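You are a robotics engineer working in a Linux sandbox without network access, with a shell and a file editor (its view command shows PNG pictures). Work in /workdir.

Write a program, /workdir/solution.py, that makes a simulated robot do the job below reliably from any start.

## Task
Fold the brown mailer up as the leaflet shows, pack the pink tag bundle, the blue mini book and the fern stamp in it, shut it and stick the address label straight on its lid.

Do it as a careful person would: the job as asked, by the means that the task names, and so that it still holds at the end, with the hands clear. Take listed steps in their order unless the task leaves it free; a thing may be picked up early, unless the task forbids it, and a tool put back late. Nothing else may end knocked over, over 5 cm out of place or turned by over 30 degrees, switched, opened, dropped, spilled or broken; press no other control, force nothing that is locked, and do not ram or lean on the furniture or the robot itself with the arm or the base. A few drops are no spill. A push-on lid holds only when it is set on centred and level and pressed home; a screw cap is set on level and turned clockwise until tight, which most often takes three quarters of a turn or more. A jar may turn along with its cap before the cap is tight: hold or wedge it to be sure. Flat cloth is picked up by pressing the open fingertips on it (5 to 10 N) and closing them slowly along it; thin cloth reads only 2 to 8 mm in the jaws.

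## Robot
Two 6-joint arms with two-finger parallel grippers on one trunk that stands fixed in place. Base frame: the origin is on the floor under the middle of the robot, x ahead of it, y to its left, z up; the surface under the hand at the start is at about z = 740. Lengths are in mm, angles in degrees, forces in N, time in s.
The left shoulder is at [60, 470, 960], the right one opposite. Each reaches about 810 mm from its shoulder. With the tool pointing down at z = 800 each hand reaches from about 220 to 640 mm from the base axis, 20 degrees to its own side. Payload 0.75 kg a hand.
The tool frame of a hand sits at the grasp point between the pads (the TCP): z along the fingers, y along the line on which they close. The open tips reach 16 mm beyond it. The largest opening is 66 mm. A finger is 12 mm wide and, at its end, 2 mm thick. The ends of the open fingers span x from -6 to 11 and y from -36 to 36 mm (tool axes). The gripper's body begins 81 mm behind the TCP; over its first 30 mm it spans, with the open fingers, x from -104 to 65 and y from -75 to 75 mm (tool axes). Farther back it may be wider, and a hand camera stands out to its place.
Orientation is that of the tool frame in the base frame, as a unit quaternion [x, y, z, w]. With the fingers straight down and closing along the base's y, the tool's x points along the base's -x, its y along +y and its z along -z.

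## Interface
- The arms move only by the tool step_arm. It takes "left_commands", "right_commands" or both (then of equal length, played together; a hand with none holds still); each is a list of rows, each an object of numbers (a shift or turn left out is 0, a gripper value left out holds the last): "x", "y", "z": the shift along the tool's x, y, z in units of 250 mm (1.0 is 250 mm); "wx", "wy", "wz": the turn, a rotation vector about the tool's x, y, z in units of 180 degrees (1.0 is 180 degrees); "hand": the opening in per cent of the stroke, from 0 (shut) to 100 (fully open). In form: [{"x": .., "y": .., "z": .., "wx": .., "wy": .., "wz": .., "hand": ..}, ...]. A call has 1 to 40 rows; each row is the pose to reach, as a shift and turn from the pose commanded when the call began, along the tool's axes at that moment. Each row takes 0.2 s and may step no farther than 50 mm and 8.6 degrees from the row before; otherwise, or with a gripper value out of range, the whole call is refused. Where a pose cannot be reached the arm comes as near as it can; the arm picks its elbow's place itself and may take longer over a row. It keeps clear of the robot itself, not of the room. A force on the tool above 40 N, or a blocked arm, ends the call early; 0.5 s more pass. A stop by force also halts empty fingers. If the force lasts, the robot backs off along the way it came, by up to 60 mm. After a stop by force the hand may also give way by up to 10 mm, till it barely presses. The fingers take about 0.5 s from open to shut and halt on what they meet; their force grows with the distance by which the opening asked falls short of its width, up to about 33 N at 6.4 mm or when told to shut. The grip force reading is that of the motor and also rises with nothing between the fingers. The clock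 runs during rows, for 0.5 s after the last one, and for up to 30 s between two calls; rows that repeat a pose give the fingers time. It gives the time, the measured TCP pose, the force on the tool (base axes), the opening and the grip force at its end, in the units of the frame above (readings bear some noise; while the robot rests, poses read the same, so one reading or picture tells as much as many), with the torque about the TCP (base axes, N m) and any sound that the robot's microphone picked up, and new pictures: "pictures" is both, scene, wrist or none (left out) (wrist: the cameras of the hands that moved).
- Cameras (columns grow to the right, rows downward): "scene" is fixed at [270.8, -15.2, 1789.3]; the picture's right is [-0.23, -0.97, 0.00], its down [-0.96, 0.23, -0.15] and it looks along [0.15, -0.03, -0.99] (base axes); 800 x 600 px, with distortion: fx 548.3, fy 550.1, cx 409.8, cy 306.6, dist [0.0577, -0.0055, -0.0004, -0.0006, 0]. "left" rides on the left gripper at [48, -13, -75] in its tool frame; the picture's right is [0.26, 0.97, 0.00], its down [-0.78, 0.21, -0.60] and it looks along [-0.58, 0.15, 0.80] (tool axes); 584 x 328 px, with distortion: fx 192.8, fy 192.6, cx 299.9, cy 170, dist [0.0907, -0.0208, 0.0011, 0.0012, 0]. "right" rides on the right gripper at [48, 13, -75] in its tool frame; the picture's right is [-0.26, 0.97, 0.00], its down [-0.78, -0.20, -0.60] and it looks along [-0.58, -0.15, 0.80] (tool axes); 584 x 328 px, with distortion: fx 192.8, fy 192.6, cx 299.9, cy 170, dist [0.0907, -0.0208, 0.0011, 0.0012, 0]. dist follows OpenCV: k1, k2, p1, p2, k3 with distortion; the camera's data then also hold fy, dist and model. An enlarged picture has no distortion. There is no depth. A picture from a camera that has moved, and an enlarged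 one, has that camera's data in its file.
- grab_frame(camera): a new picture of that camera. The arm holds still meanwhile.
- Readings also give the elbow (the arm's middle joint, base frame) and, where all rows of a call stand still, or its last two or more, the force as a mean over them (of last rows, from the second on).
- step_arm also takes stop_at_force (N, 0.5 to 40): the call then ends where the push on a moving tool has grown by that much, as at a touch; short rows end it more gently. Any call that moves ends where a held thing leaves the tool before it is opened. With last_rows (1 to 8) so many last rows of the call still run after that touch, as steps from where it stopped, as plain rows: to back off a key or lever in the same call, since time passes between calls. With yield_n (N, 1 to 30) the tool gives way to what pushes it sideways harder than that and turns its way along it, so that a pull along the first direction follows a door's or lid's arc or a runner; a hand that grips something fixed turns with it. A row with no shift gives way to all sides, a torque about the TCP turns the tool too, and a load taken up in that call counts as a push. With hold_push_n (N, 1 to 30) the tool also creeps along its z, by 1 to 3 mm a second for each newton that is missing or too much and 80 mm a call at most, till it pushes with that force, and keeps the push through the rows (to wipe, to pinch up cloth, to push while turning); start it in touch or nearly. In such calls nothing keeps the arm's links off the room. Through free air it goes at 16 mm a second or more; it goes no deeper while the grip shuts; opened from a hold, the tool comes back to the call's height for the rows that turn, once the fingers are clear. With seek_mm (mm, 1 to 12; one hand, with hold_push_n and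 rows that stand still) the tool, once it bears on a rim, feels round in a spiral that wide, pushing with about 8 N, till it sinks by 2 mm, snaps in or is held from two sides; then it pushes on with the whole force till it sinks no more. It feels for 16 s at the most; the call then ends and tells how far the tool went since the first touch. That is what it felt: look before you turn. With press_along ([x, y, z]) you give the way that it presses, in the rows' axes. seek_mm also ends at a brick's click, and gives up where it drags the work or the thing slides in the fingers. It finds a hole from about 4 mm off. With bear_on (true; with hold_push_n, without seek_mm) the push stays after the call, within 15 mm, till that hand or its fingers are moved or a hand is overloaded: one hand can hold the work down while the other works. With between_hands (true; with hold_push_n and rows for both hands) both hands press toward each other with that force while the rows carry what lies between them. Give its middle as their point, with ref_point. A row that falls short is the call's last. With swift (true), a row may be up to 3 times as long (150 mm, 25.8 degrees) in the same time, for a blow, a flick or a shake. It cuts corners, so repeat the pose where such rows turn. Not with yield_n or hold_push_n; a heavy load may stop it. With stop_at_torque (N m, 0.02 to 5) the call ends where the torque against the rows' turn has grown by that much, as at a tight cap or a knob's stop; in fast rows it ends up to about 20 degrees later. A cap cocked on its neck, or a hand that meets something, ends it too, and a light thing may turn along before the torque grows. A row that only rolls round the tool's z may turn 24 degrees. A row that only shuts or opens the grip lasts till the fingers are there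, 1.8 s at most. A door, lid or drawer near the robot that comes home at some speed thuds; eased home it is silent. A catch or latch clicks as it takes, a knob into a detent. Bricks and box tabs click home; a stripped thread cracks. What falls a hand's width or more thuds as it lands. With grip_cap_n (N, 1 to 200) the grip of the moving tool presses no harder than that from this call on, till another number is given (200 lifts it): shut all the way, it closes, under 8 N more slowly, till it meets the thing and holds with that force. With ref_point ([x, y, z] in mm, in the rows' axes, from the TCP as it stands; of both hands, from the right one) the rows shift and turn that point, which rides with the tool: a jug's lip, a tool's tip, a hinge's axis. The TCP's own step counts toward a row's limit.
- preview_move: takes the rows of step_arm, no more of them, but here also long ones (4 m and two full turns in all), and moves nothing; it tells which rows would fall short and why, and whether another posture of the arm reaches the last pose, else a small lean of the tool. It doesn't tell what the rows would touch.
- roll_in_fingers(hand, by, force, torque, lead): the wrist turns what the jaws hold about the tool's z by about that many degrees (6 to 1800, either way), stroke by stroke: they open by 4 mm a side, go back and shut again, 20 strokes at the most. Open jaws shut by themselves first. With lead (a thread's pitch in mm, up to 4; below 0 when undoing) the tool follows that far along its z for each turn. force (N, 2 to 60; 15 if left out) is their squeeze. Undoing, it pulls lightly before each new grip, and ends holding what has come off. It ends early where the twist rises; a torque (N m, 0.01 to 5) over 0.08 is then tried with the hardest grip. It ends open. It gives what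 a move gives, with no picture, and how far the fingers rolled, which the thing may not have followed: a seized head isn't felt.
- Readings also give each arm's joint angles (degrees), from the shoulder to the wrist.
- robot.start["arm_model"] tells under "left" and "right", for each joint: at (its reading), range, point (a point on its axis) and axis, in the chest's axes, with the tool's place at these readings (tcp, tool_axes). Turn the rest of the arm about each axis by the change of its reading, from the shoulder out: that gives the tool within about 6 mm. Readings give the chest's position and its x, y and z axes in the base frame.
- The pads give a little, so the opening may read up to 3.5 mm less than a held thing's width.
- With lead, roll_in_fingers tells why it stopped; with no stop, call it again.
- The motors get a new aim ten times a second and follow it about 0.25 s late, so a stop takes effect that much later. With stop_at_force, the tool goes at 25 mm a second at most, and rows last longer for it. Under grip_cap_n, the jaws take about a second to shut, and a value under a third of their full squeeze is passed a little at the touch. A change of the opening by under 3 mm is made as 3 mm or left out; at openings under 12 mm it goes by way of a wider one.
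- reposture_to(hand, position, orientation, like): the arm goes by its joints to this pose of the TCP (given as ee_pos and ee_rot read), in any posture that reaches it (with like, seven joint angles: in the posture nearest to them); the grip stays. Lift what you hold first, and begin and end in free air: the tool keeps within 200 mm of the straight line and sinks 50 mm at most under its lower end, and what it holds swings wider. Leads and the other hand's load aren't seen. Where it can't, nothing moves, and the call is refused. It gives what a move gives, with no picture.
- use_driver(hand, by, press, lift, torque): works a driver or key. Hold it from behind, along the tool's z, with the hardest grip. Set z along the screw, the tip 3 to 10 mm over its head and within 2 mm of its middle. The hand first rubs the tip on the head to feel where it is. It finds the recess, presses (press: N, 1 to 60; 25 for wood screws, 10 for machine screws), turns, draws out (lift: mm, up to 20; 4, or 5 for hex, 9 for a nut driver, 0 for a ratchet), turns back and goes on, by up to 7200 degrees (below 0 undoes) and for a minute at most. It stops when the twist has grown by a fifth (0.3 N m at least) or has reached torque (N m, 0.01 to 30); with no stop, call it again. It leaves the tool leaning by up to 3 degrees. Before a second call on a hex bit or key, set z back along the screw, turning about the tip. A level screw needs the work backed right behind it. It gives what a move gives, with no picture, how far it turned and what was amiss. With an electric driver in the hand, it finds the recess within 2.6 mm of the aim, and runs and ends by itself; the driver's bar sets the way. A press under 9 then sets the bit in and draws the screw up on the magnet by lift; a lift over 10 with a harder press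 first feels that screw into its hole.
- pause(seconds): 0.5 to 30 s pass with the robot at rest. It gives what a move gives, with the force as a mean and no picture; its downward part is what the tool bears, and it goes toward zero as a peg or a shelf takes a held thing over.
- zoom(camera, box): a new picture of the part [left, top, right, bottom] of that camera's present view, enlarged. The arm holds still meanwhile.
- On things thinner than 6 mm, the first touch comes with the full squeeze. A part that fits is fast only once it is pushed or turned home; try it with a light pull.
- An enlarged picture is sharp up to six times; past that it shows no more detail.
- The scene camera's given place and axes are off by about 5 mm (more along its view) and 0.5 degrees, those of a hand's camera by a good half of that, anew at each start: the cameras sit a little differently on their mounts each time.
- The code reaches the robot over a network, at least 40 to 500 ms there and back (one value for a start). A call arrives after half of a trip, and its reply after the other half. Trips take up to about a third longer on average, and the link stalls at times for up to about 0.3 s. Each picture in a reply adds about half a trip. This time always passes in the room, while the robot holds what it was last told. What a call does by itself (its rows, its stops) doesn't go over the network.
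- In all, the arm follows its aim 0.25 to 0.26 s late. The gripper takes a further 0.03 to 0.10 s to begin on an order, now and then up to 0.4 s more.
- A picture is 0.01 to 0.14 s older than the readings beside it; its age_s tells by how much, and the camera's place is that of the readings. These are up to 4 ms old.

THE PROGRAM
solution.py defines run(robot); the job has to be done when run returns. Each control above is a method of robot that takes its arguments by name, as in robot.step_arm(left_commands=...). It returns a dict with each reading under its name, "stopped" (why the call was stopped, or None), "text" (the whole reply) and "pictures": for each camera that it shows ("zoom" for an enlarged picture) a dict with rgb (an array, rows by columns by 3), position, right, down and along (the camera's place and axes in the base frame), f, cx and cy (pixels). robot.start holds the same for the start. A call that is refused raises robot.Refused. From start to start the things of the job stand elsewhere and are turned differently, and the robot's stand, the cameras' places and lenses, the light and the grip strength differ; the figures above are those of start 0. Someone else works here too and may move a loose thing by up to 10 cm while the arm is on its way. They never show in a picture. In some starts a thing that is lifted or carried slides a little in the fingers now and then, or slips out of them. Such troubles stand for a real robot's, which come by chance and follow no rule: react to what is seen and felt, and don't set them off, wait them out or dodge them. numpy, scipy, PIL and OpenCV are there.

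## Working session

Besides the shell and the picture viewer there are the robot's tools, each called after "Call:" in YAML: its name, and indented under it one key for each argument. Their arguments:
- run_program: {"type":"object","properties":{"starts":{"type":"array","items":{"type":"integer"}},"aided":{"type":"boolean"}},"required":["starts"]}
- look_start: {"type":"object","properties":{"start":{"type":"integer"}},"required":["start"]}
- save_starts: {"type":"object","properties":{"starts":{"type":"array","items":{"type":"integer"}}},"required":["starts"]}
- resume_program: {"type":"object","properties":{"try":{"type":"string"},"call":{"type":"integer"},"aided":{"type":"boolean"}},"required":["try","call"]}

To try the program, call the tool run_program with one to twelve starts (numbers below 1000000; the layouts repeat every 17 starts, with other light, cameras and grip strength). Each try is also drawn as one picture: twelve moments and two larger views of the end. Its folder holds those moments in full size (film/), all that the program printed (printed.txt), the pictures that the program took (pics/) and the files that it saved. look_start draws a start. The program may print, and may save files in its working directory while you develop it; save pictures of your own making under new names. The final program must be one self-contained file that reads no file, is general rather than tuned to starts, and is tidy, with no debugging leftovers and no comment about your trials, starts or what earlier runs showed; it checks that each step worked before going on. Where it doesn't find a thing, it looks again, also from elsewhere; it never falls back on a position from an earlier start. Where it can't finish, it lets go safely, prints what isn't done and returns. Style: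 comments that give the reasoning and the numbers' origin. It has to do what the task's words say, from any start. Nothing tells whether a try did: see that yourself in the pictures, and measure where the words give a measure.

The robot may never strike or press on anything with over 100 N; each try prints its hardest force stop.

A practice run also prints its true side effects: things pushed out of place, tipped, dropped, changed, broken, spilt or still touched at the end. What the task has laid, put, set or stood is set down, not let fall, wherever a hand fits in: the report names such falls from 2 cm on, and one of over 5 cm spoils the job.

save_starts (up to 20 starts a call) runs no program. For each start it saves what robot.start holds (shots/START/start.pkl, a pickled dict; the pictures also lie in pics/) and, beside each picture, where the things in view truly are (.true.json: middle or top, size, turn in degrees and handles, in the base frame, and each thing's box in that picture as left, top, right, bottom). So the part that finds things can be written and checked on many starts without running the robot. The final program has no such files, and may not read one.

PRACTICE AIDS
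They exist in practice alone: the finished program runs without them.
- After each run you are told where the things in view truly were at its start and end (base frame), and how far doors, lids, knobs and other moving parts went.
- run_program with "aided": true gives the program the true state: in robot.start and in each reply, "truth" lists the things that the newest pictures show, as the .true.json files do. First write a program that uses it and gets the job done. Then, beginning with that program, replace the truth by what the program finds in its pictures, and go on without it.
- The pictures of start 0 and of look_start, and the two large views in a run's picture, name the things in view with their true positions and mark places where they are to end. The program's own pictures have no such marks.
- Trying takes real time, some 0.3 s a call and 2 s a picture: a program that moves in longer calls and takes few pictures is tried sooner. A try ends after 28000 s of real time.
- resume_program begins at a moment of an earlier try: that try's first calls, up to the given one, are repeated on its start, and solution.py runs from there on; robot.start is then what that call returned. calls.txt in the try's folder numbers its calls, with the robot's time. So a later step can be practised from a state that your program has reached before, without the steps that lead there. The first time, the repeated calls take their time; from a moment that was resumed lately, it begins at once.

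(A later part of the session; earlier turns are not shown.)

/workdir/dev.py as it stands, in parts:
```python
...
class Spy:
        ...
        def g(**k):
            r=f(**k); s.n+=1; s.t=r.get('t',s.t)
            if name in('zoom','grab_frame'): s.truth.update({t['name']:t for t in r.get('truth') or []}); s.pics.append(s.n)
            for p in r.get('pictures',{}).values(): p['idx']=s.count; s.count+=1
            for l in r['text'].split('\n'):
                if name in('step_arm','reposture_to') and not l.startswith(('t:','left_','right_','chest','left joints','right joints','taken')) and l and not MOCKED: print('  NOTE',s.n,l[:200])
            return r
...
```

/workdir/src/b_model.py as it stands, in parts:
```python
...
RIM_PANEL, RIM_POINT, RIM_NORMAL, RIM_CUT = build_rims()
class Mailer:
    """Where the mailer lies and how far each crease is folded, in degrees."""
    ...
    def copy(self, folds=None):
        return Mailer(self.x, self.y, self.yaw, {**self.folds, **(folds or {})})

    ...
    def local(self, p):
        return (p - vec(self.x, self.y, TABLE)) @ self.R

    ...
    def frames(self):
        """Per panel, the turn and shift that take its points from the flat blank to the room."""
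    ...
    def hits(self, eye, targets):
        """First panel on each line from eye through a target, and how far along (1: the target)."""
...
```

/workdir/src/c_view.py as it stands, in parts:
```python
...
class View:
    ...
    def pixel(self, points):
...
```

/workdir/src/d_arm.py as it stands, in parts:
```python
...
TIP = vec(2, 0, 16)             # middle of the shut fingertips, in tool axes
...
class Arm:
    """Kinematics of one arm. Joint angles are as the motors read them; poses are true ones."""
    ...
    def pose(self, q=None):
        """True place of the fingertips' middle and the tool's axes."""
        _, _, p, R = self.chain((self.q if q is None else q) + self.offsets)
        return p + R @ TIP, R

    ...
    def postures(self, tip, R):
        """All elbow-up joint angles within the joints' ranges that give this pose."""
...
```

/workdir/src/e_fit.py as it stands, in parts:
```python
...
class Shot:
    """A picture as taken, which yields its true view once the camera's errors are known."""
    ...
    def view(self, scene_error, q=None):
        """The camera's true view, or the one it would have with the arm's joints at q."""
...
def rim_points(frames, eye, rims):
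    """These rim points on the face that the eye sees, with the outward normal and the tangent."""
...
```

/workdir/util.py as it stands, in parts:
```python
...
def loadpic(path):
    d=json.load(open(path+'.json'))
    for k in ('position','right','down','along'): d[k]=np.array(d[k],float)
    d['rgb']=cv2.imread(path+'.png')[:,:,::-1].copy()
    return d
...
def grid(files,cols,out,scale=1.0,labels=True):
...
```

Call:
run_program:
  starts: [0,4,9,11,2,7]
  aided: true

```text
start 0: the program ran to its end; ended at 425 s after 272 calls; force stops 0; side effects: none; picture: runs/050_start0/film.png
truly, at the start (base frame, mm): brown mailer middle [313.0, -26.0, 741.0], turned -113.0 degrees; pink tag bundle middle [476.0, 286.0, 748.0], turned -85.0 degrees; brown mailer inside top [317.0, -27.0, 743.0], turned -113.0 degrees; blue mini book middle [567.0, 329.0, 748.0], turned -153.0 degrees; fern stamp middle [393.0, 274.0, 748.0], turned 42.0 degrees; address label middle [495.0, -374.0, 815.0], turned -71.0 degrees; brown mailer left inner wall middle [394.0, 167.0, 741.0], turned to 0.0 degrees (shut 90.0, open 0.0); brown mailer left wall top middle [379.0, 131.0, 741.0], turned to 0.0 degrees (shut 90.0, open 0.0); brown mailer right back ear middle [357.0, -172.0, 741.0], turned to 0.0 degrees (shut 90.0, open 0.0); brown mailer right outer wall middle [263.0, -146.0, 741.0], turned to 0.0 degrees (shut 90.0, open 0.0); brown mailer back wall middle [404.0, -64.0, 741.0], turned to -0.0 degrees (shut 90.0, open 0.0); brown mailer right wall top middle [248.0, -182.0, 741.0], turned to 0.0 degrees (shut 90.0, open 0.0); brown mailer left outer wall middle [363.0, 94.0, 741.0], turned to 0.0 degrees (shut 90.0, open 0.0); brown mailer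 right inner wall middle [233.0, -219.0, 741.0], turned to 0.0 degrees (shut 90.0, open 0.0); brown mailer right lid wing middle [451.0, -202.0, 741.0], turned to 0.0 degrees (shut 90.0, open 0.0); brown mailer right front ear middle [179.0, -97.0, 741.0], turned to -0.0 degrees (shut 90.0, open 0.0)
truly, at the end (base frame, mm): brown mailer middle [387.0, -32.0, 742.0], turned -91.0 degrees; pink tag bundle middle [476.0, 286.0, 748.0], turned -85.0 degrees; brown mailer inside top [391.0, -32.0, 743.0], turned -91.0 degrees; blue mini book middle [567.0, 329.0, 748.0], turned -153.0 degrees; fern stamp middle [393.0, 274.0, 748.0], turned 42.0 degrees; address label middle [495.0, -374.0, 815.0], turned -71.0 degrees; brown mailer right inner wall middle [385.0, -241.0, 742.0], turned to -0.0 degrees (shut 90.0, open 0.0); brown mailer left inner wall middle [390.0, 177.0, 742.0], turned to -0.0 degrees (shut 90.0, open 0.0); brown mailer right wall top middle [385.0, -202.0, 742.0], turned to 0.0 degrees (shut 90.0, open 0.0); brown mailer left wall top middle [389.0, 138.0, 742.0], turned to 0.0 degrees (shut 90.0, open 0.0); label feeder middle [531.0, -362.0, 777.0], turned -71.0 degrees; brown mailer right outer wall middle [386.0, -162.0, 742.0], turned to 0.0 degrees (shut 90.0, open 0.0); brown mailer right front ear middle [289.0, -148.0, 742.0], turned to 0.0 degrees (shut 90.0, open 0.0); brown mailer left front ear middle [292.0, 87.0, 742.0], turned to 0.0 degrees (shut 90.0, open 0.0); brown mailer left outer wall middle [389.0, 98.0, 742.0], turned to 0.0 degrees (shut 90.0, open 0.0); brown mailer right back ear middle [483.0, -150.0, 742.0], turned to 0.0 degrees (shut 90.0, open 0.0)
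truly, parts that move: brown mailer left inner wall turns from 90 (shut) to 0 (open) degrees: 0 at the start, 0 to 0 on the way, -0 at the end; brown mailer left wall top turns from 90 (shut) to 0 (open) degrees: 0 at the start, 0 to 0 on the way, 0 at the end; brown mailer right back ear turns from 90 (shut) to 0 (open) degrees: 0 at the start, 0 to 0 on the way, 0 at the end; brown mailer right outer wall turns from 90 (shut) to 0 (open) degrees: 0 at the start, 0 to 0 on the way, 0 at the end; brown mailer back wall turns from 90 (shut) to 0 (open) degrees: -0 at the start, -0 to -0 on the way, 0 at the end; brown mailer right wall top turns from 90 (shut) to 0 (open) degrees: 0 at the start, 0 to 0 on the way, 0 at the end; brown mailer left outer wall turns from 90 (shut) to 0 (open) degrees: 0 at the start, 0 to 0 on the way, 0 at the end; brown mailer right inner wall turns from 90 (shut) to 0 (open) degrees: 0 at the start, 0 to 0 on the way, -0 at the end

start 4: the program ran to its end; ended at 1277 s after 700 calls; force stops 3, the hardest at 40 N; side effects: none; picture: runs/050_start4/film.png
truly, at the start (base frame, mm): brown mailer middle [301.0, -63.0, 741.0], turned -77.0 degrees; pink tag bundle middle [423.0, 306.0, 748.0], turned -69.0 degrees; brown mailer inside top [305.0, -62.0, 743.0], turned -77.0 degrees; blue mini book middle [547.0, 287.0, 748.0], turned 21.0 degrees; fern stamp middle [307.0, 278.0, 748.0], turned -53.0 degrees; address label middle [362.0, -446.0, 815.0], turned -112.0 degrees; brown mailer left back ear middle [368.0, 74.0, 741.0], turned to 0.0 degrees (shut 90.0, open 0.0); brown mailer left lid wing middle [465.0, 88.0, 741.0], turned to 0.0 degrees (shut 90.0, open 0.0); brown mailer left inner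 wall middle [253.0, 141.0, 741.0], turned to 0.0 degrees (shut 90.0, open 0.0); brown mailer back wall middle [397.0, -40.0, 741.0], turned to -0.0 degrees (shut 90.0, open 0.0); brown mailer left wall top middle [262.0, 103.0, 741.0], turned to 0.0 degrees (shut 90.0, open 0.0); brown mailer right outer wall middle [331.0, -189.0, 741.0], turned to 0.0 degrees (shut 90.0, open 0.0); brown mailer right back ear middle [422.0, -155.0, 741.0], turned to 0.0 degrees (shut 90.0, open 0.0); brown mailer left outer wall middle [271.0, 64.0, 741.0], turned to 0.0 degrees (shut 90.0, open 0.0); brown mailer right wall top middle [340.0, -228.0, 741.0], turned to 0.0 degrees (shut 90.0, open 0.0); brown mailer front wall middle [206.0, -85.0, 741.0], turned to 0.0 degrees (shut 90.0, open 0.0)
truly, at the end (base frame, mm): brown mailer middle [382.0, -37.0, 741.0], turned -88.0 degrees; pink tag bundle middle [423.0, 306.0, 748.0], turned -69.0 degrees; brown mailer inside top [386.0, -37.0, 743.0], turned -88.0 degrees; blue mini book middle [547.0, 287.0, 748.0], turned 21.0 degrees; fern stamp middle [307.0, 279.0, 748.0], turned -54.0 degrees; address label middle [362.0, -446.0, 815.0], turned -112.0 degrees; label feeder middle [398.0, -460.0, 777.0], turned -112.0 degrees; brown mailer right lid wing middle [445.0, -145.0, 875.0], turned to -0.1 degrees (shut 90.0, open 0.0); brown mailer right inner wall middle [390.0, -246.0, 742.0], turned to 0.1 degrees (shut 90.0, open 0.0); brown mailer left lid wing middle [436.0, 74.0, 875.0], turned to 3.9 degrees (shut 90.0, open 0.0); brown mailer right wall top middle [388.0, -207.0, 742.0], turned to -0.0 degrees (shut 90.0, open 0.0); brown mailer left wall top middle [379.0, 59.0, 816.0], turned to 57.3 degrees (shut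 90.0, open 0.0); brown mailer right front ear middle [349.0, -131.0, 778.0], turned to 85.0 degrees (shut 90.0, open 0.0); brown mailer right outer wall middle [387.0, -167.0, 742.0], turned to 0.2 degrees (shut 90.0, open 0.0); brown mailer left front ear middle [343.0, 52.0, 778.0], turned to 89.0 degrees (shut 90.0, open 0.0); brown mailer right back ear middle [419.0, -129.0, 776.0], turned to 84.5 degrees (shut 90.0, open 0.0)
truly, parts that move: brown mailer left back ear turns from 90 (shut) to 0 (open) degrees: 0 at the start, -18.8 to 143.4 on the way, 139.8 at the end; brown mailer left lid wing turns from 90 (shut) to 0 (open) degrees: 0 at the start, -5.3 to 30.6 on the way, 3.9 at the end; brown mailer left inner wall turns from 90 (shut) to 0 (open) degrees: 0 at the start, 0 to 125.3 on the way, 68 at the end; brown mailer back wall turns from 90 (shut) to 0 (open) degrees: -0 at the start, -0 to 144.4 on the way, 91.1 at the end; brown mailer left wall top turns from 90 (shut) to 0 (open) degrees: 0 at the start, 0 to 64.6 on the way, 57.3 at the end; brown mailer right outer wall turns from 90 (shut) to 0 (open) degrees: 0 at the start, -4.2 to 1.2 on the way, 0.2 at the end; brown mailer right back ear turns from 90 (shut) to 0 (open) degrees: 0 at the start, -7.3 to 143.6 on the way, 84.5 at the end; brown mailer left outer wall turns from 90 (shut) to 0 (open) degrees: 0 at the start, 0 to 90.4 on the way, 85.4 at the end

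start 9: the program ran to its end; ended at 1377 s after 651 calls; force stops 0; side effects: none; picture: runs/050_start9/film.png
truly, at the start (base frame, mm): brown mailer middle [366.0, -118.0, 741.0], turned -114.0 degrees; pink tag bundle middle [452.0, 308.0, 748.0], turned 137.0 degrees; brown mailer inside top [369.0, -120.0, 743.0], turned -114.0 degrees; blue mini book middle [579.0, 289.0, 748.0], turned 81.0 degrees; fern stamp middle [362.0, 216.0, 748.0], turned 84.0 degrees; address label middle [424.0, -454.0, 815.0], turned -60.0 degrees; brown mailer left inner wall middle [450.0, 73.0, 741.0], turned to 0.0 degrees (shut 90.0, open 0.0); brown mailer left wall top middle [434.0, 37.0, 741.0], turned to 0.0 degrees (shut 90.0, open 0.0); brown mailer left front ear middle [324.0, 28.0, 741.0], turned to -0.0 degrees (shut 90.0, open 0.0); brown mailer left outer wall middle [418.0, 1.0, 741.0], turned to 0.0 degrees (shut 90.0, open 0.0); brown mailer front wall middle [276.0, -79.0, 741.0], turned to 0.0 degrees (shut 90.0, open 0.0); brown mailer left back ear middle [501.0, -50.0, 741.0], turned to 0.0 degrees (shut 90.0, open 0.0); brown mailer right front ear middle [230.0, -187.0, 741.0], turned to -0.0 degrees (shut 90.0, open 0.0); brown mailer right outer wall middle [313.0, -237.0, 741.0], turned to 0.0 degrees (shut 90.0, open 0.0); brown mailer right wall top middle [297.0, -274.0, 741.0], turned to 0.0 degrees (shut 90.0, open 0.0); brown mailer back wall middle [455.0, -158.0, 741.0], turned to -0.0 degrees (shut 90.0, open 0.0)
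truly, at the end (base frame, mm): brown mailer middle [385.0, 155.0, 802.0], turned -99.0 degrees; pink tag bundle middle [452.0, 308.0, 748.0], turned 137.0 degrees; blue mini book middle [579.0, 289.0, 748.0], turned 81.0 degrees; fern stamp middle [364.0, 214.0, 748.0], turned 82.0 degrees; address label middle [424.0, -454.0, 815.0], turned -60.0 degrees; brown mailer left front ear middle [421.0, 242.0, 850.0], turned to 85.8 degrees (shut 90.0, open 0.0); brown mailer front wall middle [397.0, 152.0, 874.0], turned to 86.6 degrees (shut 90.0, open 0.0); brown mailer left outer wall middle [429.0, 268.0, 813.0], turned to 47.1 degrees (shut 90.0, open 0.0); brown mailer left wall top middle [460.0, 289.0, 824.0], turned to 31.9 degrees (shut 90.0, open 0.0); brown mailer left inner wall middle [473.0, 255.0, 830.0], turned to 75.6 degrees (shut 90.0, open 0.0); brown mailer left back ear middle [454.0, 244.0, 776.0], turned to 73.4 degrees (shut 90.0, open 0.0); label feeder middle [457.0, -435.0, 777.0], turned -60.0 degrees; brown mailer right front ear middle [393.0, 59.0, 847.0], turned to 83.0 degrees (shut 90.0, open 0.0); brown mailer back wall middle [443.0, 147.0, 748.0], turned to 75.0 degrees (shut 90.0, open 0.0); brown mailer right outer wall middle [366.0, 27.0, 800.0], turned to 0.3 degrees (shut 90.0, open 0.0); brown mailer left lid wing middle [554.0, 241.0, 758.0], turned to 1.4 degrees (shut 90.0, open 0.0)
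truly, parts that move: brown mailer left inner wall turns from 90 (shut) to 0 (open) degrees: 0 at the start, -0.3 to 126.9 on the way, 75.6 at the end; brown mailer left wall top turns from 90 (shut) to 0 (open) degrees: 0 at the start, -1.1 to 59.9 on the way, 31.9 at the end; brown mailer left front ear turns from 90 (shut) to 0 (open) degrees: -0 at the start, -27 to 144.5 on the way, 85.8 at the end; brown mailer left outer wall turns from 90 (shut) to 0 (open) degrees: 0 at the start, -3.4 to 90.4 on the way, 47.1 at the end; brown mailer front wall turns from 90 (shut) to 0 (open) degrees: 0 at the start, 0 to 146.2 on the way, 86.6 at the end; brown mailer left back ear turns from 90 (shut) to 0 (open) degrees: 0 at the start, -15.1 to 123.7 on the way, 73.4 at the end; brown mailer right front ear turns from 90 (shut) to 0 (open) degrees: -0 at the start, -27 to 141.3 on the way, 83 at the end; brown mailer right outer wall turns from 90 (shut) to 0 (open) degrees: 0 at the start, 0 to 8 on the way, 0.3 at the end

start 11: the program ran to its end; ended at 1186 s after 702 calls; force stops 3, the hardest at 45 N; side effects: none; picture: runs/050_start11/film.png
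truly, at the start (base frame, mm): brown mailer middle [289.0, -8.0, 741.0], turned -91.0 degrees; pink tag bundle middle [397.0, 358.0, 748.0], turned -95.0 degrees; brown mailer inside top [293.0, -8.0, 743.0], turned -91.0 degrees; blue mini book middle [518.0, 405.0, 748.0], turned 115.0 degrees; fern stamp middle [317.0, 384.0, 748.0], turned 22.0 degrees; address label middle [415.0, -287.0, 815.0], turned -93.0 degrees; brown mailer left inner wall middle [291.0, 202.0, 741.0], turned to 0.0 degrees (shut 90.0, open 0.0); brown mailer left wall top middle [290.0, 162.0, 741.0], turned to 0.0 degrees (shut 90.0, open 0.0); brown mailer front wall middle [191.0, -7.0, 741.0], turned to 0.0 degrees (shut 90.0, open 0.0); brown mailer back wall middle [387.0, -9.0, 741.0], turned to -0.0 degrees (shut 90.0, open 0.0); brown mailer right outer wall middle [287.0, -138.0, 741.0], turned to 0.0 degrees (shut 90.0, open 0.0); brown mailer left outer wall middle [290.0, 122.0, 741.0], turned to 0.0 degrees (shut 90.0, open 0.0); brown mailer right front ear middle [191.0, -124.0, 741.0], turned to -0.0 degrees (shut 90.0, open 0.0); brown mailer right back ear middle [384.0, -126.0, 741.0], turned to 0.0 degrees (shut 90.0, open 0.0); brown mailer left front ear middle [193.0, 111.0, 741.0], turned to -0.0 degrees (shut 90.0, open 0.0); brown mailer left back ear middle [386.0, 109.0, 741.0], turned to 0.0 degrees (shut 90.0, open 0.0)
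truly, at the end (base frame, mm): brown mailer middle [360.0, 32.0, 741.0], turned -89.0 degrees; pink tag bundle middle [397.0, 358.0, 748.0], turned -95.0 degrees; brown mailer inside top [364.0, 32.0, 743.0], turned -89.0 degrees; blue mini book middle [518.0, 405.0, 748.0], turned 115.0 degrees; fern stamp middle [317.0, 384.0, 748.0], turned 22.0 degrees; address label middle [415.0, -287.0, 815.0], turned -93.0 degrees; label feeder middle [453.0, -289.0, 777.0], turned -93.0 degrees; brown mailer left wall top middle [358.0, 170.0, 802.0], turned to 45.4 degrees (shut 90.0, open 0.0); brown mailer left inner wall middle [358.0, 143.0, 829.0], turned to 41.6 degrees (shut 90.0, open 0.0); brown mailer left lid wing middle [439.0, 143.0, 873.0], turned to 1.9 degrees (shut 90.0, open 0.0); brown mailer right inner wall middle [363.0, -177.0, 742.0], turned to 0.0 degrees (shut 90.0, open 0.0); brown mailer right lid wing middle [444.0, -76.0, 873.0], turned to -1.2 degrees (shut 90.0, open 0.0); brown mailer right wall top middle [363.0, -138.0, 742.0], turned to 0.0 degrees (shut 90.0, open 0.0); brown mailer left outer wall middle [358.0, 148.0, 770.0], turned to 51.8 degrees (shut 90.0, open 0.0); brown mailer left front ear middle [320.0, 124.0, 780.0], turned to 84.2 degrees (shut 90.0, open 0.0); brown mailer right front ear middle [323.0, -61.0, 780.0], turned to 85.3 degrees (shut 90.0, open 0.0)
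truly, parts that move: brown mailer left inner wall turns from 90 (shut) to 0 (open) degrees: 0 at the start, -0.3 to 112.8 on the way, 41.6 at the end; brown mailer left wall top turns from 90 (shut) to 0 (open) degrees: 0 at the start, 0 to 72.7 on the way, 45.4 at the end; brown mailer front wall turns from 90 (shut) to 0 (open) degrees: 0 at the start, 0 to 144.6 on the way, 83.2 at the end; brown mailer back wall turns from 90 (shut) to 0 (open) degrees: -0 at the start, -0 to 143.5 on the way, 81.1 at the end; brown mailer right outer wall turns from 90 (shut) to 0 (open) degrees: 0 at the start, -4.2 to 3 on the way, 0.4 at the end; brown mailer left outer wall turns from 90 (shut) to 0 (open) degrees: 0 at the start, 0 to 90.6 on the way, 51.8 at the end; brown mailer right front ear turns from 90 (shut) to 0 (open) degrees: -0 at the start, -22.4 to 144.7 on the way, 85.3 at the end; brown mailer right back ear turns from 90 (shut) to 0 (open) degrees: 0 at the start, -5 to 132.2 on the way, 77 at the end

start 2: the program ran to its end; ended at 487 s after 314 calls; force stops 0; side effects: none; picture: runs/050_start2/film.png
truly, at the start (base frame, mm): brown mailer middle [288.0, 17.0, 741.0], turned -87.0 degrees; pink tag bundle middle [434.0, 333.0, 748.0], turned -90.0 degrees; brown mailer inside top [292.0, 17.0, 743.0], turned -87.0 degrees; blue mini book middle [545.0, 329.0, 748.0], turned 68.0 degrees; fern stamp middle [336.0, 392.0, 748.0], turned -90.0 degrees; address label middle [378.0, -333.0, 815.0], turned -109.0 degrees; brown mailer right outer wall middle [295.0, -113.0, 741.0], turned to 0.0 degrees (shut 90.0, open 0.0); brown mailer front wall middle [191.0, 11.0, 741.0], turned to 0.0 degrees (shut 90.0, open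 0.0); brown mailer back wall middle [386.0, 22.0, 741.0], turned to -0.0 degrees (shut 90.0, open 0.0); brown mailer right front ear middle [198.0, -106.0, 741.0], turned to -0.0 degrees (shut 90.0, open 0.0); brown mailer right back ear middle [391.0, -96.0, 741.0], turned to 0.0 degrees (shut 90.0, open 0.0); brown mailer right wall top middle [297.0, -153.0, 741.0], turned to 0.0 degrees (shut 90.0, open 0.0); brown mailer left outer wall middle [281.0, 146.0, 741.0], turned to 0.0 degrees (shut 90.0, open 0.0); brown mailer right inner wall middle [299.0, -192.0, 741.0], turned to 0.0 degrees (shut 90.0, open 0.0); brown mailer left front ear middle [185.0, 129.0, 741.0], turned to -0.0 degrees (shut 90.0, open 0.0); brown mailer left back ear middle [379.0, 139.0, 741.0], turned to 0.0 degrees (shut 90.0, open 0.0)
truly, at the end (base frame, mm): brown mailer middle [389.0, -10.0, 742.0], turned -90.0 degrees; pink tag bundle middle [434.0, 333.0, 748.0], turned -90.0 degrees; brown mailer inside top [393.0, -10.0, 743.0], turned -90.0 degrees; blue mini book middle [545.0, 329.0, 748.0], turned 68.0 degrees; fern stamp middle [336.0, 392.0, 748.0], turned -90.0 degrees; address label middle [378.0, -333.0, 815.0], turned -109.0 degrees; label feeder middle [414.0, -345.0, 777.0], turned -109.0 degrees; brown mailer right inner wall middle [388.0, -219.0, 742.0], turned to -0.0 degrees (shut 90.0, open 0.0); brown mailer left inner wall middle [390.0, 199.0, 742.0], turned to -0.0 degrees (shut 90.0, open 0.0); brown mailer right wall top middle [388.0, -180.0, 742.0], turned to 0.0 degrees (shut 90.0, open 0.0); brown mailer left wall top middle [390.0, 160.0, 742.0], turned to 0.0 degrees (shut 90.0, open 0.0); brown mailer right front ear middle [292.0, -127.0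, 745.0], turned to 0.0 degrees (shut 90.0, open 0.0); brown mailer left front ear middle [293.0, 108.0, 745.0], turned to 0.0 degrees (shut 90.0, open 0.0); brown mailer right outer wall middle [388.0, -140.0, 742.0], turned to -0.0 degrees (shut 90.0, open 0.0); brown mailer left outer wall middle [390.0, 120.0, 742.0], turned to 0.0 degrees (shut 90.0, open 0.0); brown mailer right back ear middle [485.0, -128.0, 742.0], turned to 0.0 degrees (shut 90.0, open 0.0)
truly, parts that move: brown mailer right outer wall turns from 90 (shut) to 0 (open) degrees: 0 at the start, 0 to 0 on the way, -0 at the end; brown mailer front wall turns from 90 (shut) to 0 (open) degrees: 0 at the start, 0 to 6.4 on the way, 6.4 at the end; brown mailer back wall turns from 90 (shut) to 0 (open) degrees: -0 at the start, -0 to -0 on the way, 0 at the end; brown mailer right front ear turns from 90 (shut) to 0 (open) degrees: -0 at the start, -0 to -0 on the way, 0 at the end; brown mailer right back ear turns from 90 (shut) to 0 (open) degrees: 0 at the start, 0 to 0 on the way, 0 at the end; brown mailer right wall top turns from 90 (shut) to 0 (open) degrees: 0 at the start, 0 to 0 on the way, 0 at the end; brown mailer left outer wall turns from 90 (shut) to 0 (open) degrees: 0 at the start, 0 to 0 on the way, 0 at the end; brown mailer right inner wall turns from 90 (shut) to 0 (open) degrees: 0 at the start, 0 to 0 on the way, -0 at the end

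start 7: the program ran to its end; ended at 463 s after 297 calls; force stops 0; side effects: none; picture: runs/050_start7/film.png
truly, at the start (base frame, mm): brown mailer middle [311.0, -17.0, 741.0], turned -67.0 degrees; pink tag bundle middle [466.0, 357.0, 748.0], turned -101.0 degrees; brown mailer inside top [314.0, -15.0, 743.0], turned -67.0 degrees; blue mini book middle [568.0, 340.0, 748.0], turned -75.0 degrees; fern stamp middle [354.0, 334.0, 748.0], turned -9.0 degrees; address label middle [494.0, -429.0, 815.0], turned -53.0 degrees; brown mailer right outer wall middle [360.0, -137.0, 741.0], turned to 0.0 degrees (shut 90.0, open 0.0); brown mailer right wall top middle [376.0, -173.0, 741.0], turned to 0.0 degrees (shut 90.0, open 0.0); brown mailer right front ear middle [266.0, -162.0, 741.0], turned to -0.0 degrees (shut 90.0, open 0.0); brown mailer right back ear middle [445.0, -88.0, 741.0], turned to 0.0 degrees (shut 90.0, open 0.0); brown mailer front wall middle [220.0, -54.0, 741.0], turned to 0.0 degrees (shut 90.0, open 0.0); brown mailer back wall middle [401.0, 21.0, 741.0], turned to -0.0 degrees (shut 90.0, open 0.0); brown mailer right inner wall middle [391.0, -210.0, 741.0], turned to 0.0 degrees (shut 90.0, open 0.0); brown mailer left lid wing middle [448.0, 159.0, 741.0], turned to 0.0 degrees (shut 90.0, open 0.0); brown mailer left back ear middle [355.0, 129.0, 741.0], turned to 0.0 degrees (shut 90.0, open 0.0); brown mailer right lid wing middle [532.0, -43.0, 741.0], turned to 0.0 degrees (shut 90.0, open 0.0)
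truly, at the end (base frame, mm): brown mailer middle [384.0, -11.0, 741.0], turned -88.0 degrees; pink tag bundle middle [466.0, 357.0, 748.0], turned -101.0 degrees; brown mailer inside top [388.0, -11.0, 743.0], turned -88.0 degrees; blue mini book middle [568.0, 340.0, 748.0], turned -75.0 degrees; fern stamp middle [354.0, 334.0, 748.0], turned -9.0 degrees; address label middle [494.0, -429.0, 815.0], turned -53.0 degrees; brown mailer left inner wall middle [376.0, 198.0, 742.0], turned to -0.0 degrees (shut 90.0, open 0.0); brown mailer right inner wall middle [392.0, -220.0, 742.0], turned to -0.0 degrees (shut 90.0, open 0.0); brown mailer left wall top middle [377.0, 159.0, 742.0], turned to 0.0 degrees (shut 90.0, open 0.0); brown mailer right wall top middle [390.0, -180.0, 742.0], turned to 0.0 degrees (shut 90.0, open 0.0); brown mailer right front ear middle [291.0, -132.0, 742.0], turned to 0.0 degrees (shut 90.0, open 0.0); brown mailer left outer wall middle [379.0, 119.0, 741.0], turned to -0.0 degrees (shut 90.0, open 0.0); label feeder middle [525.0, -406.0, 777.0], turned -53.0 degrees; brown mailer right outer wall middle [389.0, -141.0, 741.0], turned to -0.0 degrees (shut 90.0, open 0.0); brown mailer left front ear middle [283.0, 103.0, 742.0], turned to 0.0 degrees (shut 90.0, open 0.0); brown mailer left back ear middle [476.0, 110.0, 742.0], turned to 0.0 degrees (shut 90.0, open 0.0)
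truly, parts that move: brown mailer right outer wall turns from 90 (shut) to 0 (open) degrees: 0 at the start, 0 to 0 on the way, -0 at the end; brown mailer right wall top turns from 90 (shut) to 0 (open) degrees: 0 at the start, 0 to 0 on the way, 0 at the end; brown mailer right front ear turns from 90 (shut) to 0 (open) degrees: -0 at the start, -0 to -0 on the way, 0 at the end; brown mailer right back ear turns from 90 (shut) to 0 (open) degrees: 0 at the start, 0 to 0 on the way, 0 at the end; brown mailer front wall turns from 90 (shut) to 0 (open) degrees: 0 at the start, 0 to 0.1 on the way, 0 at the end; brown mailer back wall turns from 90 (shut) to 0 (open) degrees: -0 at the start, -0 to -0 on the way, 0 at the end; brown mailer right inner wall turns from 90 (shut) to 0 (open) degrees: 0 at the start, 0 to 0 on the way, -0 at the end; brown mailer left lid wing turns from 90 (shut) to 0 (open) degrees: 0 at the start, 0 to 0 on the way, 0 at the end
```

```bash
cd /workdir; for s in 0 2 7; do echo == $s; grep -v '^$' runs/050_start$s/printed.txt | grep -v -E "find_|moved<" | cut -c1-130| head -16; grep -E "hook:10" runs/050_start$s/trace.txt | sed 's/ w [0-9.]*//g; s/tip //g; s/  */ /g; s/\[ /[/g' | head -5; done
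```

```text
== 0
survey  @316,-25,-23.1 [ 3.1  0.6 -0.1] [ 0.1  0.1  0.1  0.7 -1.6 -1.7] [-1.3 -0.3  0.1  3.7 -0.1  2.2]
95 118s slide<fold_box:  @393,-26,-5.1
110 144s slide<fold_box:  @408,-25,-1.1
  124 peek hook [15, 9, -1]  @403,-25,-1.1 tilt 0
134 188s hook<raise_front<fold_box:  @403,-26,-1.1
  153 peek hook [11, 9, -3]  @400,-26,-1.1 tilt 0
163 236s hook<raise_front<fold_box:  @399,-27,-1.1
  179 peek hook [16, 9, -2]  @397,-28,-1.1 tilt 0
189 282s hook<raise_front<fold_box:  @396,-29,-1.1
  207 peek hook [15, 10, -2]  @396,-28,-1.1 tilt 0
217 329s hook<raise_front<fold_box:  @395,-29,-1.1
  235 peek hook [13, 9, -1]  @393,-29,-1.1 tilt 0
245 377s hook<raise_front<fold_box:  @393,-30,-1.1
  262 peek hook [15, 8, 0]  @391,-30,-1.1 tilt 0
272 424s hook<raise_front<fold_box:  @390,-31,-1.1
Stopped: no progress. Not done: folding the mailer, packing the pink tag bundle, packing the blue mini book, packing the fern stam
118 hook:1052 l [-107. 36. 16.] miss [-0.3 0.3 0.5] F [1. 0. 2.]
119 hook:1054 l [-109. 39. 6.] miss [-2.5 3. -1.7] F [-2. 5. 9.]
120 hook:1058 r [19. 41. 2.] miss [-12.8 5.1 0.4] F [7. 4. 9.] | l [-109. 38. 6.] miss [-1.8 2.1 -1.3] F [-10. 6. 11.]
124 hook:1064 l [-68. 44. 60.] miss [14.4 8.9 -0.9] F [-1. -0. -4.] | r [18. 40. 3.] miss [-14. 4.4 0.6] F [1. 1. 11.]
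125 hook:1067 l [-118. 36. 109.] miss [-1.2 0.1 1.1] F [0. -1. -4.] | r [18. 39. 3.] miss [-0.1 -1.3 0.6] F [7. 6. 4.]
== 2
survey  @287,16,3.2 [-1.1 -1.2  0.2] [-1.6  0.   0.1  4.4  0.3 -1.5] [-0.   0.1  0.   0.7 -0.1 -1.3]
93 114s slide<fold_box:  @390,-6,1.2
112 144s slide<fold_box:  @405,-9,1.2
131 175s slide<fold_box:  @408,-11,2.2
150 205s slide<fold_box:  @408,-5,0.2
  167 peek hook [14, 10, -3]  @408,-4,-0.8 tilt 0
177 251s hook<raise_front<fold_box:  @407,-5,-0.8
  194 peek hook [14, 9, -3]  @405,-5,-0.8 tilt 0
204 297s hook<raise_front<fold_box:  @404,-7,-0.8
  221 peek hook [14, 9, -2]  @404,-7,-0.8 tilt 0
231 344s hook<raise_front<fold_box:  @403,-8,-0.8
  250 peek hook [14, 8, -2]  @401,-7,-0.8 tilt 0
260 392s hook<raise_front<fold_box:  @400,-8,-0.8
  276 peek hook [14, 9, -1]  @396,-8,-0.8 tilt 0
286 437s hook<raise_front<fold_box:  @395,-9,-0.8
  304 peek hook [15, 7, 0] F=6 @389,-9,0.2 tilt 0
160 hook:1052 l [-108. 28. 14.] miss [-1.4 -0.1 -1. ] F [1. -2. 3.]
162 hook:1054 l [-106. 27. 7.] miss [0.7 -1.3 -0.1] F [-1. 2. 8.]
163 hook:1058 r [22. 29. 1.] miss [-9.9 0.9 -0.6] F [8. 2. 10.] | l [-106. 28. 6.] miss [1.3 -0.3 -1. ] F [-8. -1. 10.]
167 hook:1064 l [-68. 38. 59.] miss [14. 9.7 -2.7] F [-1. 0. -4.] | r [22. 28. 2.] miss [-10. -0. -0.3] F [3. -1. 11.]
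168 hook:1067 l [-119. 27. 108.] miss [-1.9 -0.8 0.8] F [1. -0. -3.] | r [22. 27. 1.] miss [-0.1 -1.5 -0.3] F [5. 7. 4.]
== 7
survey  @312,-18,22.3 [ 1.1 -1.3 -0.7] [ 0.6  0.   0.  -0.2 -1.6  4.4] [-0.7 -0.1  0.2  1.1  0.  -0.9]
95 118s slide<fold_box:  @386,-33,12.3
114 150s slide<fold_box:  @407,-18,4.3
133 180s slide<fold_box:  @410,-9,0.3
  151 peek hook [14, 8, -2]  @408,-8,0.3 tilt 0
161 228s hook<raise_front<fold_box:  @407,-9,0.3
  175 peek hook [13, 9, -2]  @403,-8,0.3 tilt 0
185 272s hook<raise_front<fold_box:  @403,-9,0.3
  201 peek hook [14, 7, 0]  @397,-10,0.3 tilt 0
211 318s hook<raise_front<fold_box:  @396,-11,0.3
  230 peek hook [14, 8, -4]  @391,-12,0.3 tilt 0
240 366s hook<raise_front<fold_box:  @390,-13,0.3
  258 peek hook [14, 8, -2]  @388,-12,1.3 tilt 0
268 414s hook<raise_front<fold_box:  @388,-12,1.3
  287 peek hook [14, 9, -3]  @385,-12,1.3 tilt 0
297 462s hook<raise_front<fold_box:  @385,-13,1.3
142 hook:1052 l [-109. 28. 15.] miss [-2.5 0.4 -0.2] F [0. -1. 2.]
146 hook:1054 l [-110. 30. 7.] miss [-2.7 1.5 -0.7] F [-1. 2. 10.]
147 hook:1058 r [21. 31. 3.] miss [-11.3 3.5 1. ] F [7. 3. 10.] | l [-108. 29. 8.] miss [-1.3 0.9 0.2] F [-10. 2. 12.]
151 hook:1064 l [-68. 36. 59.] miss [14. 7.5 -1.8] F [-1. 0. -4.] | r [20. 31. 3.] miss [-11.5 2.7 0.9] F [5. 2. 13.]
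152 hook:1067 l [-117. 26. 109.] miss [-0.4 -2.3 1.5] F [-0. 2. -4.] | r [19. 29. 3.] miss [-1.3 -2.1 -0.4] F [6. 6. 4.]
```

```bash
cd /workdir; ls runs/050_start0/pics | grep png | sed -n '36,60p' | tr '\n' ' '; python3 - <<'E'
from util import *
import glob
fs=[f for f in sorted(glob.glob('runs/050_start0/pics/*.png')) if f.split('/')[-1][:3] in('122','123','124')]
print(fs)
grid(fs,2,'view/g.png',1.3)
E
```

```text
128_zoom.png 130_zoom.png 136_zoom.png 137_zoom.png 144_scene.png 145_left.png 146_right.png 155_zoom.png 156_zoom.png 157_zoom.png 165_zoom.png 166_zoom.png 177_scene.png 178_left.png 179_right.png 188_zoom.png 189_zoom.png 190_zoom.png 194_zoom.png 195_zoom.png 206_scene.png 207_left.png 208_right.png 217_zoom.png 218_zoom.png []Traceback (most recent call last):
  File "<stdin>", line 5, in <module>
  File "/workdir/util.py", line 25, in grid
    w=int(max(i.shape[1] for i in ims)*scale); h=int(max(i.shape[0] for i in ims)*scale)
          ~~~^^^^^^^^^^^^^^^^^^^^^^^^^
ValueError: max() iterable argument is empty
```

```bash
cd /workdir; python3 - <<'E'
from util import *
import glob
fs=['runs/050_start0/pics/'+n+'.png' for n in ('128_zoom','144_scene','145_left','146_right')]
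grid(fs,2,'view/g.png',1.0)
E
```

```text
(no output)
```

View /workdir/view/g.png

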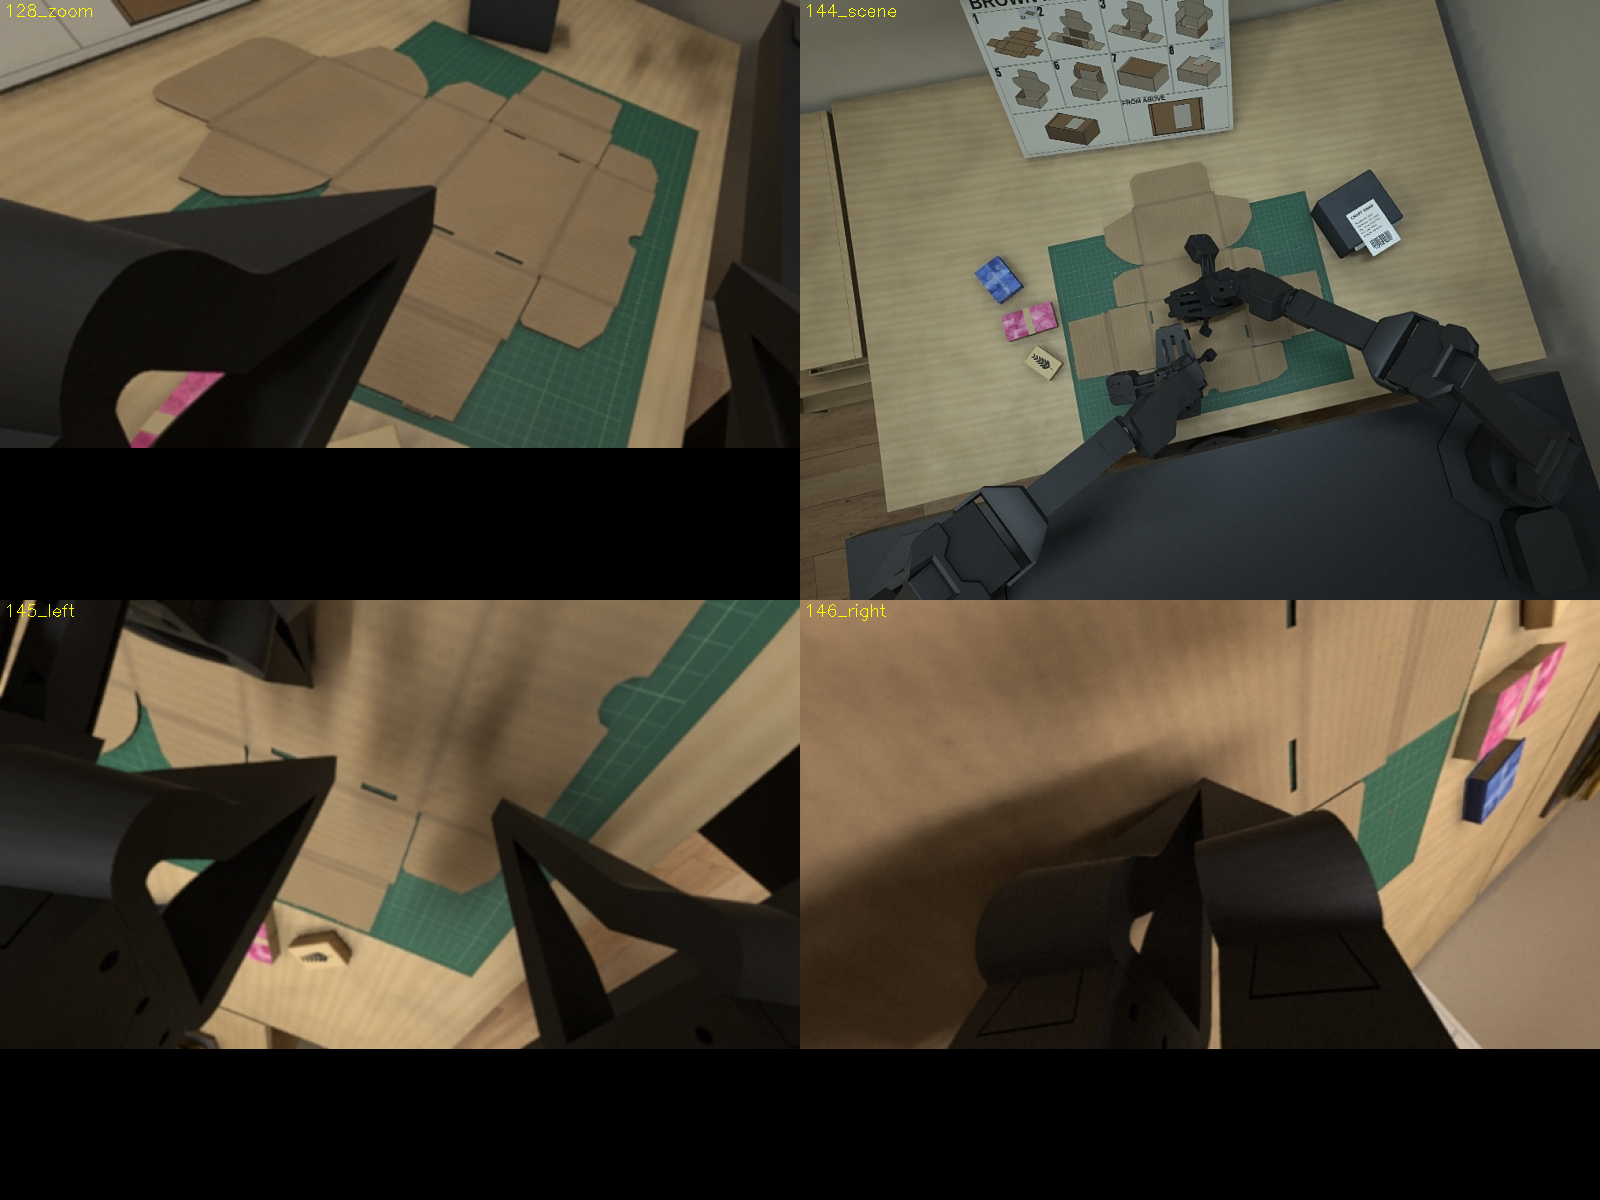

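```bash
cd /workdir; cat util.py | head -30; cat runs/050_start0/pics/146_right.json | head -c 900; echo; sed -n '119,126p' runs/050_start0/calls.txt | cut -c1-200; ls runs/050_start0 | head -30
```

```text
import numpy as np, cv2, json
def loadpic(path):
    d=json.load(open(path+'.json'))
    for k in ('position','right','down','along'): d[k]=np.array(d[k],float)
    d['rgb']=cv2.imread(path+'.png')[:,:,::-1].copy()
    return d
def project(p,P):
    P=np.asarray(P,float)-p['position']
    z=P@p['along']; x=P@p['right']/z; y=P@p['down']/z
    if p.get('dist') is not None:
        k1,k2,p1,p2,k3=p['dist']; r2=x*x+y*y; f=1+k1*r2+k2*r2*r2+k3*r2**3
        x,y=x*f+2*p1*x*y+p2*(r2+2*x*x),y*f+p1*(r2+2*y*y)+2*p2*x*y
    return np.stack([p['cx']+p['f']*x,p['cy']+p.get('fy',p['f'])*y],-1)
def ortho(p,c,yaw,ur,vr,z,res):
    a=np.radians(yaw); U=np.array([np.cos(a),np.sin(a),0]);V=np.array([-np.sin(a),np.cos(a),0])
    u=np.arange(ur[1],ur[0],-res); v=np.arange(vr[1],vr[0],-res)
    P=np.array([c[0],c[1],z])+u[:,None,None]*U+v[None,:,None]*V
    m=project(p,P).astype(np.float32)
    return cv2.remap(p['rgb'],m[...,0],m[...,1],cv2.INTER_LINEAR)
def grid(files,cols,out,scale=1.0,labels=True):
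    ims=[]
    for f in files:
        im=cv2.imread(f) if isinstance(f,str) else f
        ims.append(im)
    w=int(max(i.shape[1] for i in ims)*scale); h=int(max(i.shape[0] for i in ims)*scale)
    res=[]
    for f,im in zip(files,ims):
        s=min(w/im.shape[1],h/im.shape[0]); im=cv2.resize(im,None,fx=s,fy=s,interpolation=cv2.INTER_AREA)
        c=np.zeros((h,w,3),np.uint8); c[:im.shape[0],:im.shape[1]]=im[:h,:w]
        if labels and isinstance(f,str): cv2.putText(c,f.split('/')[-1][:-4],(4,16),0,0.55,(0,255,255),1)
{"position": [371.1, -28.5, 816.7], "right": [0.1132, 0.8464, 0.5203], "down": [0.8024, -0.3868, 0.4546], "along": [0.5861, 0.366, -0.7229], "f": 192.8, "cx": 299.9, "cy": 170.0, "fy": 192.6, "dist": [0.0907, -0.0208, 0.0011, 0.0012, 0], "model": "radial", "age_s": 0.035}
119 161.8 s step_arm
120 164.7 s step_arm
121 170.3 s step_arm
122 170.4 s grab_frame
123 170.6 s grab_frame
124 170.7 s grab_frame
125 173.6 s step_arm
126 177.0 s step_arm
calls.txt
ck_0076.pkl
ck_0095.pkl
ck_0110.pkl
ck_0134.pkl
ck_0163.pkl
ck_0189.pkl
ck_0217.pkl
ck_0245.pkl
film
film.png
look_0073.pkl
look_0074.pkl
look_0075.pkl
look_0076.pkl
look_0095.pkl
look_0110.pkl
look_0116.pkl
look_0134.pkl
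look_0142.pkl
look_0163.pkl
look_0168.pkl
look_0189.pkl
look_0196.pkl
look_0217.pkl
look_0225.pkl
look_0245.pkl
look_0253.pkl
look_0272.pkl
pics
```

```bash
cd /workdir; cat > v.py <<'E'
import glob,pickle,json,sys,time,os
exec(''.join(open(f).read() for f in sorted(glob.glob('src/*.py'))))
from util import grid,loadpic
np.set_printoptions(precision=1,suppress=True,linewidth=200)
class Run:
    def __init__(s,name):
        s.dir=glob.glob('runs/'+name)[0]; s.k=int(s.dir.split('start')[1]); s.looks=sorted(glob.glob(s.dir+'/look_*.pkl'))
        s.files=sorted(glob.glob(s.dir+'/pics/*.png'),key=lambda f:(int(f.split('/')[-1].split('_')[0]),f))
        st=pickle.load(open(f'shots/{s.k%17}/start.pkl','rb'))
        if os.path.exists(f'shots/{s.k}/start.pkl'): st=pickle.load(open(f'shots/{s.k}/start.pkl','rb'))
        s.start=st; s.arms={h:Arm(h,st) for h in('left','right')}; d=pickle.load(open(s.looks[-1],'rb')); s.se=d['scene_error']; s.OFF=d['OFF']
        for h,a in s.arms.items(): a.offsets,a.mount=d['arms'][h]['offsets'],d['arms'][h]['mount']
    def shot(s,name,side=None,q=None):
        p=loadpic((s.files[name][:-4]) if isinstance(name,int) else s.dir+'/pics/'+name)
        if side is None and isinstance(name,str) and name.split('_')[1] in s.arms: side=name.split('_')[1]
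        if not side: return Shot(p)
        a=s.arms[side]
        if q is None:
            p0=s.start['pictures'][side]; tcp,R=a.tool; off=R.T@(p0['position']-tcp); Q=R.T@np.column_stack([p0['right'],p0['down'],p0['along']])
            R=Rot.from_matrix(np.column_stack([p['right'],p['down'],p['along']])@Q.T).as_matrix(); o=a.offsets; a.offsets=o*0
            q=max(a.postures(p['position']-R@off+R@TIP,R),key=lambda q:q[4]); a.offsets=o
        a.q=q; return Shot(p,a)
def draw(view,M,scale=1,extra=()):
    im=cv2.resize(view.rgb[:,:,::-1],None,fx=scale,fy=scale,interpolation=cv2.INTER_CUBIC).copy()
    for Mk,c in ([(M,(0,255,255))] if isinstance(M,Mailer) else M):
        fr=Mk.frames(); P=rim_points(fr,view.eye,np.arange(len(RIM_PANEL)))[0]; first,s=Mk.hits(view.eye,P)
        for p in view.pixel(P[(s>0.985)&((P-view.eye)@view.R[:,2]>10)]): cv2.circle(im,tuple(int(x) for x in (p+.5)*scale),1,c,-1)
    for P in extra: cv2.circle(im,tuple(int(x) for x in (view.pixel(P)+.5)*scale),3,(0,0,255),1)
    return im
E
cat > /tmp/a.py <<'E'
exec(open('v.py').read())
r=Run('050_start0'); M=Mailer(403,-25,-1.1); ims=[]
for n in('146_right','145_left'):
    s=r.shot(n); v=s.view(r.se); tips=[a.pose()[0] for a in r.arms.values()]; print(M.local(s.arm.pose()[0]))
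    ims.append(draw(v,M,1.6,[s.arm.pose()[0],r.arms['right'].pose()[0]]))
grid(ims,2,'view/g.png',1)
E
python3 /tmp/a.py
```

```text
[23.2 39.5  2.5]
[-62.3  43.8  60.4]
```

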